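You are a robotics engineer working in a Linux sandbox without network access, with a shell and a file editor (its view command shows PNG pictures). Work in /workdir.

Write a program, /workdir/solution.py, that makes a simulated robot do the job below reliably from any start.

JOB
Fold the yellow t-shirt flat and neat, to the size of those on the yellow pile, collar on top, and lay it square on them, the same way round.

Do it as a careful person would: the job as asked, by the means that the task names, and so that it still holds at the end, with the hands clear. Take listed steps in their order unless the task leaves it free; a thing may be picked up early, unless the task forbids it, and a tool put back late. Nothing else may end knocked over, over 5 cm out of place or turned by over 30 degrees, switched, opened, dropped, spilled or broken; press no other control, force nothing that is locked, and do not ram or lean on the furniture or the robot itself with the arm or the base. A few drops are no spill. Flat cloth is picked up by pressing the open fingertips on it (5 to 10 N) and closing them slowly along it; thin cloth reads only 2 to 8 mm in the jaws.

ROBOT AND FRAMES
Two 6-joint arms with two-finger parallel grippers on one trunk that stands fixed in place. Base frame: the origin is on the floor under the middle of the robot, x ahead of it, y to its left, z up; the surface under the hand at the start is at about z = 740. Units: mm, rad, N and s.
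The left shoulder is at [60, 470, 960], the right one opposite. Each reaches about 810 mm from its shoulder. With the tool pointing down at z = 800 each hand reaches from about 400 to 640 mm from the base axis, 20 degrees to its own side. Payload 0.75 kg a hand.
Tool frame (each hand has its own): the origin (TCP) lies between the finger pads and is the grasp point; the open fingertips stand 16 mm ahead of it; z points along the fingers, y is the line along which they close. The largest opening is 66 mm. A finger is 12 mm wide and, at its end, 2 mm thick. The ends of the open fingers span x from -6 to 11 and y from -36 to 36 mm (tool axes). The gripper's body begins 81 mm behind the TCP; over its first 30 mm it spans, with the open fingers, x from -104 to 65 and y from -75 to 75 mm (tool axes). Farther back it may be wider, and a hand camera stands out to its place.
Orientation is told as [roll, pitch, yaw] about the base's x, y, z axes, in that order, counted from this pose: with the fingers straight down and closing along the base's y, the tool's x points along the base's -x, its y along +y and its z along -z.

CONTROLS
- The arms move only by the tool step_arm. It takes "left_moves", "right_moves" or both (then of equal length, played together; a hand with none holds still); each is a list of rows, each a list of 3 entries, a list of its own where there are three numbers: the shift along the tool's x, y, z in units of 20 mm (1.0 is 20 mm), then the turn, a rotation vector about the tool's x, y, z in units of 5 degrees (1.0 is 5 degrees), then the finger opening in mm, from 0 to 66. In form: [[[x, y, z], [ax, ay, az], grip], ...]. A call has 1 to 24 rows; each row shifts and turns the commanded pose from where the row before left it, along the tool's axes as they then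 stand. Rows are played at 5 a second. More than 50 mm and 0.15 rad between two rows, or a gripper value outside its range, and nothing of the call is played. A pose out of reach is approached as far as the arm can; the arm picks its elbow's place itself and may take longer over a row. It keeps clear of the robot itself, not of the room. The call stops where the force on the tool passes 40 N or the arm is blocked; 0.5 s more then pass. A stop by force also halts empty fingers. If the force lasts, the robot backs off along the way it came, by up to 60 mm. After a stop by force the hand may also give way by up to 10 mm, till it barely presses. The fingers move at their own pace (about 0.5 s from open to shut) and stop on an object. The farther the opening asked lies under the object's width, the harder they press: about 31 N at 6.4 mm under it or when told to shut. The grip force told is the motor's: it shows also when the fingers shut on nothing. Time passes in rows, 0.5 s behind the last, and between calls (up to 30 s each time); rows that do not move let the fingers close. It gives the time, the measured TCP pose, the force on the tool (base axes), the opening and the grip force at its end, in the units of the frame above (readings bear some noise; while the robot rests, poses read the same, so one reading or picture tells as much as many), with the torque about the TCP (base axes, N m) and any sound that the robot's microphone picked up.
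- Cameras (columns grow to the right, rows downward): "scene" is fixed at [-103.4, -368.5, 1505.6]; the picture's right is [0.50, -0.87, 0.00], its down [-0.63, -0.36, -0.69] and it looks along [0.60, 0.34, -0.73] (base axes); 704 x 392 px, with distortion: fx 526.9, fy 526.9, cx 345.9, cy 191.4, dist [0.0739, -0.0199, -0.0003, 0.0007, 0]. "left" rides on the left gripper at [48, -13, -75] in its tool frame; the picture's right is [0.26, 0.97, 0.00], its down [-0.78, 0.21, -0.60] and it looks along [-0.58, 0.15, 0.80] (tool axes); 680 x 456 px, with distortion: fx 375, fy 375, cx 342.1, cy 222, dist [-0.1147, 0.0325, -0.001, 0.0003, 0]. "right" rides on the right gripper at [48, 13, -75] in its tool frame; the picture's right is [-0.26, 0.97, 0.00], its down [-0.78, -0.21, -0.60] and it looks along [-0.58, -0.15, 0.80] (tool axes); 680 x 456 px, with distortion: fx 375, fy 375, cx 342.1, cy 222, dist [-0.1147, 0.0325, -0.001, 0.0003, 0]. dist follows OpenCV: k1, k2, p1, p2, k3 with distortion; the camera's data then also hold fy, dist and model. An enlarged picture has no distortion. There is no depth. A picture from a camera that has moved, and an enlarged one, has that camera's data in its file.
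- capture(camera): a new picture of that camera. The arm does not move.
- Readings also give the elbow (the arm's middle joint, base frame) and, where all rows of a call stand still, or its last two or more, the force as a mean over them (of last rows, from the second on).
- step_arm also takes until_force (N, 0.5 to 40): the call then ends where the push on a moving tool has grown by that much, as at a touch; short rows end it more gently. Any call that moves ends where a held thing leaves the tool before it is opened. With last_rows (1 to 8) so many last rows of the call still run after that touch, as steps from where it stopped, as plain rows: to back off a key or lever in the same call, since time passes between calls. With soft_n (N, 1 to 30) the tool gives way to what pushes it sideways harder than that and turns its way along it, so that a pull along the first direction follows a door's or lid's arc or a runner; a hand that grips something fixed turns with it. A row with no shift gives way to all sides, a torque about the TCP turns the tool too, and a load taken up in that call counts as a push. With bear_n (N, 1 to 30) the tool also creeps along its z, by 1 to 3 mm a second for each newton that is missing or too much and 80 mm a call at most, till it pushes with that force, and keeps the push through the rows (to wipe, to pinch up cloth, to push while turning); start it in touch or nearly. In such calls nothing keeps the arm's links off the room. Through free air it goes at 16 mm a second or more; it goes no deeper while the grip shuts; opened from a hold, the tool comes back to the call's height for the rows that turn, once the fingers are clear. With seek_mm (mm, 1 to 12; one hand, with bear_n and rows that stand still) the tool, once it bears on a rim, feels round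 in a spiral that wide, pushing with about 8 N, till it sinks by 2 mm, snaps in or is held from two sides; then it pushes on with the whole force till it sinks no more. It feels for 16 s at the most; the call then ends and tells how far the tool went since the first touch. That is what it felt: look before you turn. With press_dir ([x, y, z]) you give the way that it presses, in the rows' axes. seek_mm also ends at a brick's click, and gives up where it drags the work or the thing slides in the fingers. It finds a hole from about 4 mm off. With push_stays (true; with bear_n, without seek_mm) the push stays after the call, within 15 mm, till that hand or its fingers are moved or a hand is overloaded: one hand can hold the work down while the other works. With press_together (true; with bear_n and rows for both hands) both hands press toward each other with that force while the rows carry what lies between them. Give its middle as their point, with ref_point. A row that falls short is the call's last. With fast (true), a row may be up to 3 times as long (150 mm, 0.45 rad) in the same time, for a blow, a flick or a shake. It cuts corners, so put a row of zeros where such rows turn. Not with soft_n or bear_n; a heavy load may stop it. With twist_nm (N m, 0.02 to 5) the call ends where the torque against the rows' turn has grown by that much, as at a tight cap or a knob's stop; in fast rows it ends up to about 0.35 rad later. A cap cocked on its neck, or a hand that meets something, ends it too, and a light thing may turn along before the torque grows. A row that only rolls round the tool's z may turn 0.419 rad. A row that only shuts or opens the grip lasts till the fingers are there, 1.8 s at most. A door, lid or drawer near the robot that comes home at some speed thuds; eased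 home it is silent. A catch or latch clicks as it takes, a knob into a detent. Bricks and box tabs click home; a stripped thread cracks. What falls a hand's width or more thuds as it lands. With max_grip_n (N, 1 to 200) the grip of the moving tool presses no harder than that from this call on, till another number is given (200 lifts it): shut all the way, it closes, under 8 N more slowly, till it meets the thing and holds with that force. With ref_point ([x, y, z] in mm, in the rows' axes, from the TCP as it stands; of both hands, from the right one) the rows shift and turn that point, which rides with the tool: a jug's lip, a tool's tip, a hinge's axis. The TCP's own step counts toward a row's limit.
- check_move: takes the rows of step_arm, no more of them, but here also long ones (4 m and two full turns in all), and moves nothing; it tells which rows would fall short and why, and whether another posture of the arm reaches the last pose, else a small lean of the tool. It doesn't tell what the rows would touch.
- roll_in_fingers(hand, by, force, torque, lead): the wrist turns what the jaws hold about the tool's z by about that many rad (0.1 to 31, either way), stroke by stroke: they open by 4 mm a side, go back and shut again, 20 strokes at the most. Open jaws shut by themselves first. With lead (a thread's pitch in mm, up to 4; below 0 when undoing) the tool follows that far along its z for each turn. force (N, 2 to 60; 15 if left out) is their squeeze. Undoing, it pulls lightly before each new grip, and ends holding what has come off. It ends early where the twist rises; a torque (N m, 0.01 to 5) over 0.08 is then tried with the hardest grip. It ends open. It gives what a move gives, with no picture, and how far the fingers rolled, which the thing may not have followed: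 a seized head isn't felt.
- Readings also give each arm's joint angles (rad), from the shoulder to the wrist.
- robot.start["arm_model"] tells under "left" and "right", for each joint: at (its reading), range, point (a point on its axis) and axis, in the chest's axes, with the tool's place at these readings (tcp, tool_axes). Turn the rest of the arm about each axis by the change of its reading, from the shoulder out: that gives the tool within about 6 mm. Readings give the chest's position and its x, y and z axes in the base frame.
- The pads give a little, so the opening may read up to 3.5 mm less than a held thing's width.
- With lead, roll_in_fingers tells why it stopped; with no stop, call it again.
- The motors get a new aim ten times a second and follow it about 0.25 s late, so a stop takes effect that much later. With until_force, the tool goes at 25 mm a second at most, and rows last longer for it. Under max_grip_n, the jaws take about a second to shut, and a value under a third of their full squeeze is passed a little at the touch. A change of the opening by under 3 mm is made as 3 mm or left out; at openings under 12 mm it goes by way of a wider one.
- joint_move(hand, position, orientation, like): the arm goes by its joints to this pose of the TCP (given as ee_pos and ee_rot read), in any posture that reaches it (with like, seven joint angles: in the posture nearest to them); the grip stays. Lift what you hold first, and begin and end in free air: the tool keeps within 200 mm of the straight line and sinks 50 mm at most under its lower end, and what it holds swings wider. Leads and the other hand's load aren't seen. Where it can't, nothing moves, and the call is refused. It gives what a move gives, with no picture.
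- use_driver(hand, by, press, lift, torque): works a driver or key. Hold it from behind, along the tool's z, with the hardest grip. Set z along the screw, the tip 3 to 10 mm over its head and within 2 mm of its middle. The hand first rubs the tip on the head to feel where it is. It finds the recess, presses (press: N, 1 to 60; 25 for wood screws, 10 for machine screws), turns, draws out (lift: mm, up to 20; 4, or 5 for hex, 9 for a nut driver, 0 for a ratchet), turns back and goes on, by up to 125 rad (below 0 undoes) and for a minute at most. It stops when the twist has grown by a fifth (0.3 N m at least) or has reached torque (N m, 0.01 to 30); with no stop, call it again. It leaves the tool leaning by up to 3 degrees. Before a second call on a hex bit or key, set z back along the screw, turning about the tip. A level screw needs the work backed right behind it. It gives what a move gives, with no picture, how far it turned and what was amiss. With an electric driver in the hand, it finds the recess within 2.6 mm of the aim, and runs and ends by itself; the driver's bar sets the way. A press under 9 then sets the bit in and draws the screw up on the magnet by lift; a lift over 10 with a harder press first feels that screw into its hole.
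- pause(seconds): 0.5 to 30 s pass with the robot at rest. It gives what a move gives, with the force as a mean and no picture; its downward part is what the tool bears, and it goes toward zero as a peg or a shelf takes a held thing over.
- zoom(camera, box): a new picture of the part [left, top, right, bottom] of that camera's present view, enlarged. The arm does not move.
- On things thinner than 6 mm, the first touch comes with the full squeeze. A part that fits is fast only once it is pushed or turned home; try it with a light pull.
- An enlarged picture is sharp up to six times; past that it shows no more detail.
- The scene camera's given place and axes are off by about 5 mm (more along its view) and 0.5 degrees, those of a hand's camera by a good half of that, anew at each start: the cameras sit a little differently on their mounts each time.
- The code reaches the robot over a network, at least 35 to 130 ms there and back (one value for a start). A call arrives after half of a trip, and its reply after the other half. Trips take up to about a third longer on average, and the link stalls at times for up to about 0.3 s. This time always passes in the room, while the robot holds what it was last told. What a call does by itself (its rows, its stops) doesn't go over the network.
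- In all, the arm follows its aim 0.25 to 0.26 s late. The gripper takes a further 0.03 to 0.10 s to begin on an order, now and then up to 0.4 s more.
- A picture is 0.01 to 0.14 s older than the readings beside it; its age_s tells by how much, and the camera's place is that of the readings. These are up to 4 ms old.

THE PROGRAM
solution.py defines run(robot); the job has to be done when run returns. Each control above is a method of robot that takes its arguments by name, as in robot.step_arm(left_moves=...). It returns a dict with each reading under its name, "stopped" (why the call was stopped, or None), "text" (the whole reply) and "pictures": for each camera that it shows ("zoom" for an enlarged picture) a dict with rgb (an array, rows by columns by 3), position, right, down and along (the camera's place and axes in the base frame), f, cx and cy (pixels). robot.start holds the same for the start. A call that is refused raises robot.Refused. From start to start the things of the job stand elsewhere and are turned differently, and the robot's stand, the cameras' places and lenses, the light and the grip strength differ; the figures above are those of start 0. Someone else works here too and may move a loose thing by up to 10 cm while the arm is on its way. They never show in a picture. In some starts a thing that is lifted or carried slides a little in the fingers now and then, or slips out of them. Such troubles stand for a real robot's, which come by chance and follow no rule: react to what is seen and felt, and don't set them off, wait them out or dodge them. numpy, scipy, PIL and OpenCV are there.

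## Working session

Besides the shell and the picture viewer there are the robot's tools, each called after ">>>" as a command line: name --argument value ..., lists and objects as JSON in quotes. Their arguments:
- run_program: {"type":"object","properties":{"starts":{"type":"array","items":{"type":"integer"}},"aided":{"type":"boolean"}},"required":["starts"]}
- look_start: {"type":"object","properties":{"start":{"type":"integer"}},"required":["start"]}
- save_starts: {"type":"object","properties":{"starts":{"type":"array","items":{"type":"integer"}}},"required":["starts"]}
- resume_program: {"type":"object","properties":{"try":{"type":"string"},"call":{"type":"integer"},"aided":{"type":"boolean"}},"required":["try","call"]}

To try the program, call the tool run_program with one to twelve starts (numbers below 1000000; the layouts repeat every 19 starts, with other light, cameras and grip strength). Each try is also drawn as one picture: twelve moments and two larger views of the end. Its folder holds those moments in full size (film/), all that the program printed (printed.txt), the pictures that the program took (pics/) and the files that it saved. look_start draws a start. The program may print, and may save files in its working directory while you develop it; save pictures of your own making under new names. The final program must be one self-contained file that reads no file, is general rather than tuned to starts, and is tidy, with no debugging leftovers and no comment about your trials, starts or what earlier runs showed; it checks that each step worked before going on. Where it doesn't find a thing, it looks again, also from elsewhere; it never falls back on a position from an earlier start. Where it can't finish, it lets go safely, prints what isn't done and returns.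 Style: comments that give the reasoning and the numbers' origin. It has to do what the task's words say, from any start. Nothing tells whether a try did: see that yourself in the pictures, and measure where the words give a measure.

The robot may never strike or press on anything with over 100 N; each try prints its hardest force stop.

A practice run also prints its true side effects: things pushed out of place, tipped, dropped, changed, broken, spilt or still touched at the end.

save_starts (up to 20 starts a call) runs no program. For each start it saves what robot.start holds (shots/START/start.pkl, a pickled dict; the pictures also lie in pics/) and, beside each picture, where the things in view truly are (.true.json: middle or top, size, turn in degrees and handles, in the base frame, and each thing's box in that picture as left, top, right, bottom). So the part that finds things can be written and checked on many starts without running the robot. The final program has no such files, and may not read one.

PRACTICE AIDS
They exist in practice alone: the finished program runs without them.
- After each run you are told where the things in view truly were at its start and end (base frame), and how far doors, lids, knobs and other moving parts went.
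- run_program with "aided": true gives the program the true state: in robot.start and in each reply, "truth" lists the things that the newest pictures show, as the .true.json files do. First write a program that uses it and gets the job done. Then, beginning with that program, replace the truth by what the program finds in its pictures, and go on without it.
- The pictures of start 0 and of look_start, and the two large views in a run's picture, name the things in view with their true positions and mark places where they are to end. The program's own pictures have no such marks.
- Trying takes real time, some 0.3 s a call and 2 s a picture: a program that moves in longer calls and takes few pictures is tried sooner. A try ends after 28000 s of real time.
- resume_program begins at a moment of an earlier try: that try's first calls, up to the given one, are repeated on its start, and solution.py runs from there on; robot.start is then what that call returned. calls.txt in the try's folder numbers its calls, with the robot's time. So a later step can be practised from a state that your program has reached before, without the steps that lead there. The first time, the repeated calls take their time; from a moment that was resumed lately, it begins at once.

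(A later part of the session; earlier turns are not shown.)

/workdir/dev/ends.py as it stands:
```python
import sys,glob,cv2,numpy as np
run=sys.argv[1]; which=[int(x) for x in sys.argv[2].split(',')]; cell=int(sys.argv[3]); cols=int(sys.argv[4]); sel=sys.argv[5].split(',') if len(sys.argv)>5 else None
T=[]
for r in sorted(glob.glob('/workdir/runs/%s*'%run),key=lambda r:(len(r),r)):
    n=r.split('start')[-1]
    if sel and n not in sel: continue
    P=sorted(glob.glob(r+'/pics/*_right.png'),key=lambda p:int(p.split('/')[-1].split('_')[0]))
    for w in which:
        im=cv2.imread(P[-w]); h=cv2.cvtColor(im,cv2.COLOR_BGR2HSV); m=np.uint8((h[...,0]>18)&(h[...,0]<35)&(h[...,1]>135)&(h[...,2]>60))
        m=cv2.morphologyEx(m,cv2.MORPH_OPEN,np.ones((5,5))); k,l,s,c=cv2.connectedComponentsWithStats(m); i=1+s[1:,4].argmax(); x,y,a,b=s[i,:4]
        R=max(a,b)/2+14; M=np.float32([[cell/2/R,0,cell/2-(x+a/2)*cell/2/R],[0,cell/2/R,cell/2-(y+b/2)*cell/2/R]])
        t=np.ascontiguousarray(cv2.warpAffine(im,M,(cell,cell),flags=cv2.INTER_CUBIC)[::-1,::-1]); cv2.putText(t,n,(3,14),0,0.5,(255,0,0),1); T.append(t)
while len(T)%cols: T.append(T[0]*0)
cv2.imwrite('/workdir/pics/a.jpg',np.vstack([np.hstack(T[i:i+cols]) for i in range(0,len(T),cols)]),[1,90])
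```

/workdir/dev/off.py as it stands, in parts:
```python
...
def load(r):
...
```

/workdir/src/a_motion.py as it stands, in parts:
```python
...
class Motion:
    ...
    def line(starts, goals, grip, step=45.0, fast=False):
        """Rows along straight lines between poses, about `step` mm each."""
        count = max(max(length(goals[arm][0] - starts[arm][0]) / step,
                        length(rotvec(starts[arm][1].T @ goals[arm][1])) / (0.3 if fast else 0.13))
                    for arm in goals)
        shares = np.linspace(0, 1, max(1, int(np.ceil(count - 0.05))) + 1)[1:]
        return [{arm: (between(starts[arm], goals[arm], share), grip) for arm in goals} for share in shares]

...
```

>>> run_program --starts '[2036,2037,2038,2039]'

```text
start 2036: the program ran to its end; ended at 983 s after 735 calls; force stops 1, the hardest at 40 N; side effects: none; picture: runs/061_start2036/film.png
truly, at the start (base frame, mm): yellow t-shirt middle [363.0, -165.0, 762.0], its own corners (two of the hem, then the upper outer ends) [[325.0, -205.0, 743.0], [365.0, -158.0, 742.0], [417.0, -210.0, 741.0], [280.0, -75.0, 742.0]], the middle of its top edge [393.0, -115.0, 742.0], 22% lying open; folded yellow t-shirt middle [459.0, -454.0, 771.0], turned -123.0 degrees; folded yellow t-shirt middle [452.0, -456.0, 750.0], turned -126.0 degrees
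truly, at the end (base frame, mm): yellow t-shirt middle [451.0, -452.0, 794.0], its own corners (two of the hem, then the upper outer ends) [[555.0, -480.0, 790.0], [517.0, -533.0, 790.0], [506.0, -438.0, 799.0], [428.0, -508.0, 791.0]], the middle of its top edge [543.0, -495.0, 788.0], 25% lying open; folded yellow t-shirt middle [460.0, -454.0, 771.0], turned -123.0 degrees; folded yellow t-shirt middle [452.0, -456.0, 750.0], turned -126.0 degrees
truly, parts that move: fourth bench drawer slides from 0 (shut) to 360 (open) mm: 0 at the start, 0 to 0 on the way, 0 at the end
Going back: the packet has lost its shape.
Looking again: the right hand lost the cloth.
Looking again: stopped in row 4 (right hand): the force on the tool passed its limit at 40 N (the readings are from after the stop); the commanded pose is now the measured one.

start 2037: the program ran to its end; ended at 348 s after 258 calls; force stops 0; side effects: none; picture: runs/061_start2037/film.png
truly, at the start (base frame, mm): yellow t-shirt middle [336.0, -91.0, 762.0], its own corners (two of the hem, then the upper outer ends) [[282.0, -102.0, 743.0], [342.0, -87.0, 742.0], [353.0, -159.0, 741.0], [322.0, 31.0, 742.0]], the middle of its top edge [389.0, -69.0, 742.0], 22% lying open; folded yellow t-shirt middle [343.0, -504.0, 771.0], turned -70.0 degrees
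truly, at the end (base frame, mm): yellow t-shirt middle [333.0, -505.0, 795.0], its own corners (two of the hem, then the upper outer ends) [[414.0, -456.0, 790.0], [450.0, -518.0, 789.0], [338.0, -454.0, 807.0], [330.0, -518.0, 798.0]], the middle of its top edge [434.0, -468.0, 783.0], 27% lying open; folded yellow t-shirt middle [343.0, -504.0, 771.0], turned -70.0 degrees; folded yellow t-shirt middle [346.0, -510.0, 750.0], turned -72.0 degrees
truly, parts that move: fourth bench drawer slides from 0 (shut) to 360 (open) mm: 0 at the start, 0 to 0 on the way, 0 at the end

start 2038: the program ran to its end; ended at 358 s after 297 calls; force stops 0; side effects: none; picture: runs/061_start2038/film.png
truly, at the start (base frame, mm): yellow t-shirt middle [458.0, -106.0, 762.0], its own corners (two of the hem, then the upper outer ends) [[420.0, -146.0, 743.0], [460.0, -99.0, 742.0], [512.0, -152.0, 741.0], [375.0, -15.0, 742.0]], the middle of its top edge [488.0, -57.0, 742.0], 22% lying open; folded yellow t-shirt middle [522.0, -367.0, 771.0], turned -103.0 degrees; folded yellow t-shirt middle [518.0, -378.0, 750.0], turned -106.0 degrees
truly, at the end (base frame, mm): yellow t-shirt middle [510.0, -363.0, 795.0], its own corners (two of the hem, then the upper outer ends) [[608.0, -343.0, 791.0], [596.0, -414.0, 788.0], [562.0, -345.0, 804.0], [497.0, -363.0, 786.0]], the middle of its top edge [616.0, -380.0, 787.0], 27% lying open; folded yellow t-shirt middle [522.0, -367.0, 771.0], turned -103.0 degrees; folded yellow t-shirt middle [518.0, -378.0, 750.0], turned -106.0 degrees
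truly, parts that move: fourth bench drawer slides from 0 (shut) to 360 (open) mm: 0 at the start, 0 to 0 on the way, 0 at the end

start 2039: the program ran to its end; ended at 369 s after 310 calls; force stops 0; side effects: none; picture: runs/061_start2039/film.png
truly, at the start (base frame, mm): yellow t-shirt middle [345.0, -165.0, 762.0], its own corners (two of the hem, then the upper outer ends) [[308.0, -206.0, 743.0], [346.0, -158.0, 742.0], [400.0, -208.0, 741.0], [258.0, -77.0, 742.0]], the middle of its top edge [372.0, -114.0, 742.0], 22% lying open; folded yellow t-shirt middle [487.0, -441.0, 771.0], turned -118.0 degrees; folded yellow t-shirt middle [480.0, -443.0, 750.0], turned -120.0 degrees
truly, at the end (base frame, mm): yellow t-shirt middle [474.0, -432.0, 794.0], its own corners (two of the hem, then the upper outer ends) [[592.0, -404.0, 794.0], [537.0, -516.0, 789.0], [521.0, -422.0, 791.0], [448.0, -453.0, 789.0]], the middle of its top edge [574.0, -472.0, 783.0], 28% lying open; folded yellow t-shirt middle [488.0, -442.0, 771.0], turned -118.0 degrees; folded yellow t-shirt middle [480.0, -443.0, 750.0], turned -120.0 degrees; carton leaflet middle [739.0, 500.0, 1001.0], turned -90.0 degrees
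truly, parts that move: fourth bench drawer slides from 0 (shut) to 360 (open) mm: 0 at the start, 0 to 0 on the way, 0 at the end
```

```bash
cd /workdir && cp solution.py old/solution_061.py && timeout 100 python3 dev/meas.py last 061_start; python3 dev/ends.py 061 4,3 390 4; cmp solution.py runs/061_start2036/solution.py && echo same; python3 - <<'EOF'
import numpy as np
D={2024:(329,-491,428,-479,334,-489,-85),2025:(338,-542,434,-526,342,-536,-81),2026:(342,-443,430,-387,346,-441,-59),2027:(515,-405,618,-430,532,-418,-101),2028:(402,-461,511,-449,412,-461,-84),2029:(474,-452,575,-477,485,-456,-99),2030:(399,-485,504,-472,407,-484,-86),2031:(485,-435,593,-450,495,-439,-99),2032:(492,-372,592,-343,503,-366,-78),2033:(357,-429,455,-418,365,-456,-85),2034:(498,-385,601,-429,512,-396,-117),2035:(377,-375,478,-359,388,-379,-84),2036:(451,-452,543,-495,460,-454,-123),2037:(333,-505,434,-468,343,-504,-70),2038:(510,-363,616,-380,522,-367,-103),2039:(474,-432,574,-472,488,-442,-118)}
for k,d in D.items():
    a=np.radians(d[6]+90); l=np.array([-np.sin(a),np.cos(a)]); p=np.array(d[4:6]); print(k,'middle %+.0f collar %+.0f'%((d[:2]-p)@l,(d[2:4]-p)@l))
EOF
```

```text
2036 753 pile [226. 190.] size [215. 193.] off [ 0. -2.] turn 2 miss 10 bulge 5 lump 9 H [27. 36.] print [2. 8.] 
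2037 278 pile [224. 188.] size [221. 191.] off [3. 0.] turn 0 miss 4 bulge 3 lump 9 H [28. 37.] print [ -4. -11.] 
2038 314 pile [225. 190.] size [221. 200.] off [0. 0.] turn 1 miss 7 bulge 4 lump 12 H [27. 38.] print [-2. -6.] 
2039 325 pile [225. 190.] size [223. 205.] off [-4.  1.] turn 3 miss 14 bulge 6 lump 12 H [25. 36.] print [  3. -17.] 
same
2024 middle -2 collar +2
2025 middle -5 collar -5
2026 middle +0 collar +3
2027 middle +10 collar +5
2028 middle +1 collar +2
2029 middle +2 collar -7
2030 middle -0 collar +5
2031 middle +2 collar +4
2032 middle -4 collar +4
2033 middle +28 collar +30
2034 middle +3 collar +11
2035 middle +5 collar +10
2036 middle -3 collar +11
2037 middle +2 collar +3
2038 middle +1 collar +8
2039 middle +2 collar +14
```

View /workdir/pics/a.jpg

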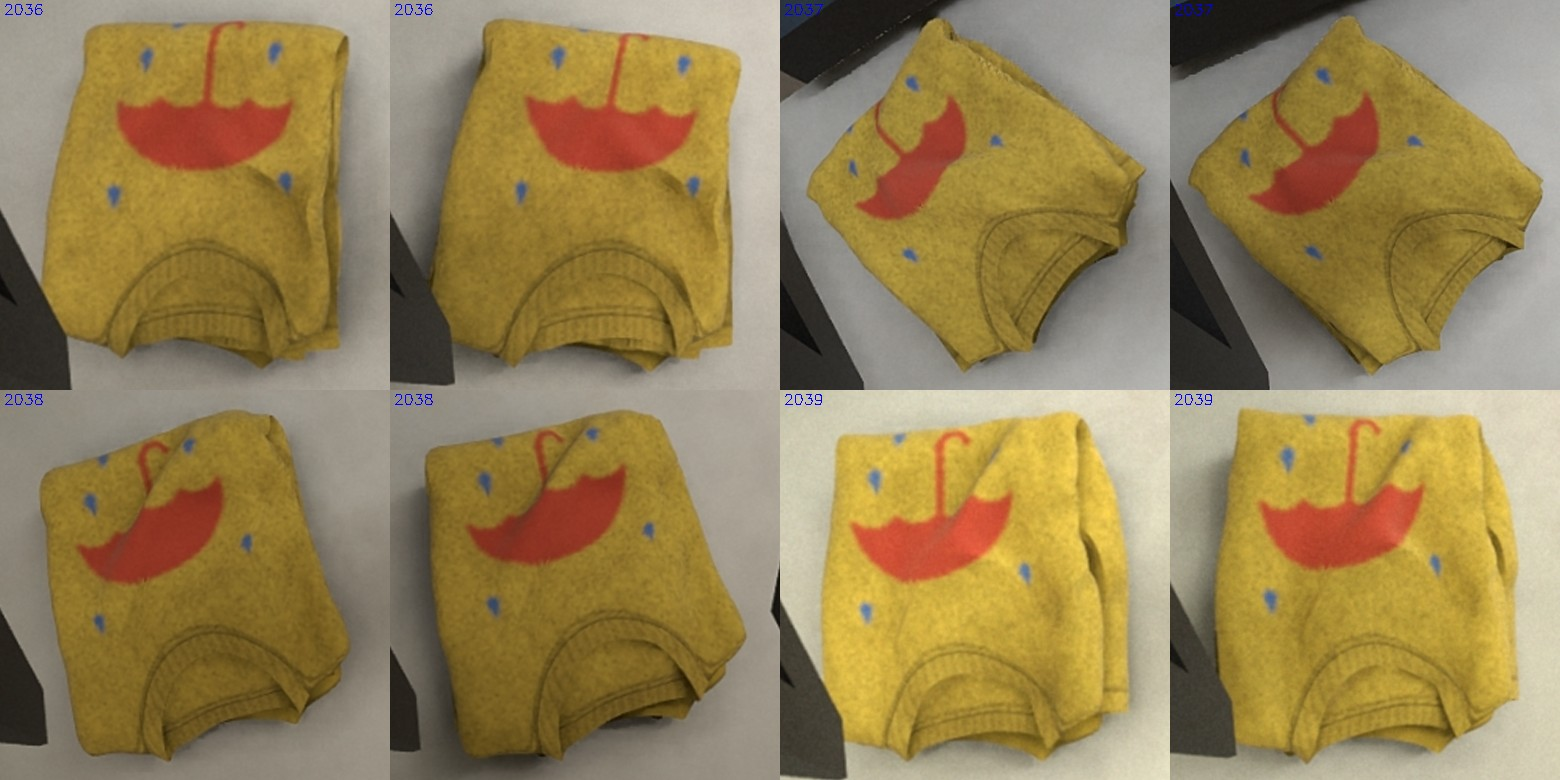

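```bash
cd /workdir && (ls -d runs/061_start2036 runs/061_start2039 | OMP_NUM_THREADS=1 timeout 60 xargs -P 2 -n 1 python3 dev/col2.py 2>&1 | tail -3); python3 - <<'EOF'
import pickle,cv2,numpy as np
T=[]
for k in (2039,2036):
    S=pickle.load(open('/tmp/st_%d.pkl'%k,'rb')); s=S[-1]
    print(k,[round(x['ledge']) for x in S if x['kind']=='on'],np.round(s['eyes']).tolist(),s['size'])
    for i in np.argsort([abs(e[1]-100) for e in s['eyes']])[:3 if k==2039 else 1]:
        im=s['ims'][i][...,::-1]; im=np.uint8(np.clip((im/np.percentile(im,99))**1.3*255,0,255)); im=cv2.resize(im,None,fx=3,fy=3,interpolation=cv2.INTER_CUBIC)[40:-40,:330].copy()
        for y in range(80,720,80):
            for x in range(45,200,15): cv2.line(im,(x,y),(x,y+(10 if x%45==0 else 4)),(255,0,0),1)
        cv2.putText(im,'%d eye %.0f'%(k,s['eyes'][i][1]),(3,14),0,0.5,(255,0,0),1); T.append(im)
cv2.imwrite('pics/b.jpg',np.hstack(T),[1,90])
EOF
```

```text
2039 [29, 15, 10, 10] [[43.0, 91.0], [57.0, -60.0], [-11.0, -97.0], [-76.0, 38.0]] [222.55512523 205.07317279]
2036 [19, 16, 14, 12, 8] [[36.0, 99.0], [72.0, -44.0], [-13.0, -100.0], [-76.0, 30.0]] [215.21690188 192.90869525]
```

View /workdir/pics/b.jpg

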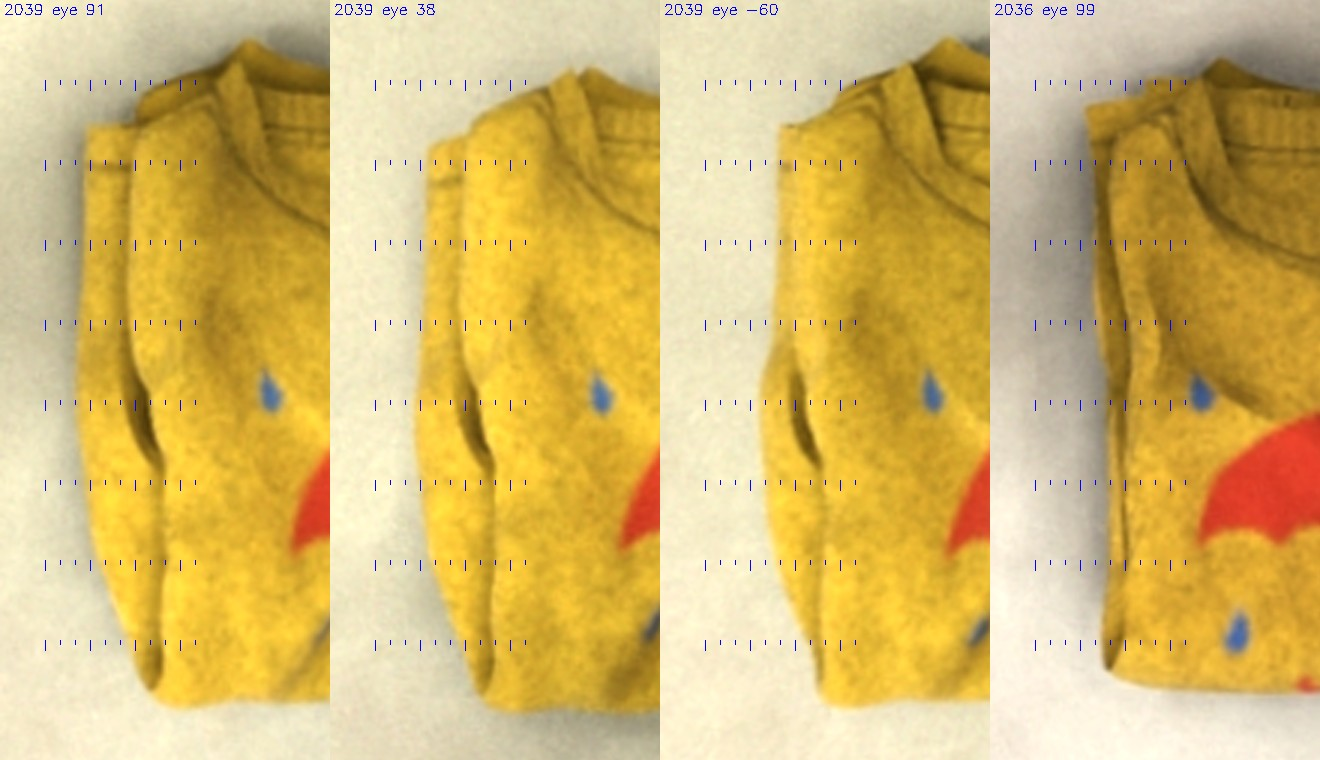

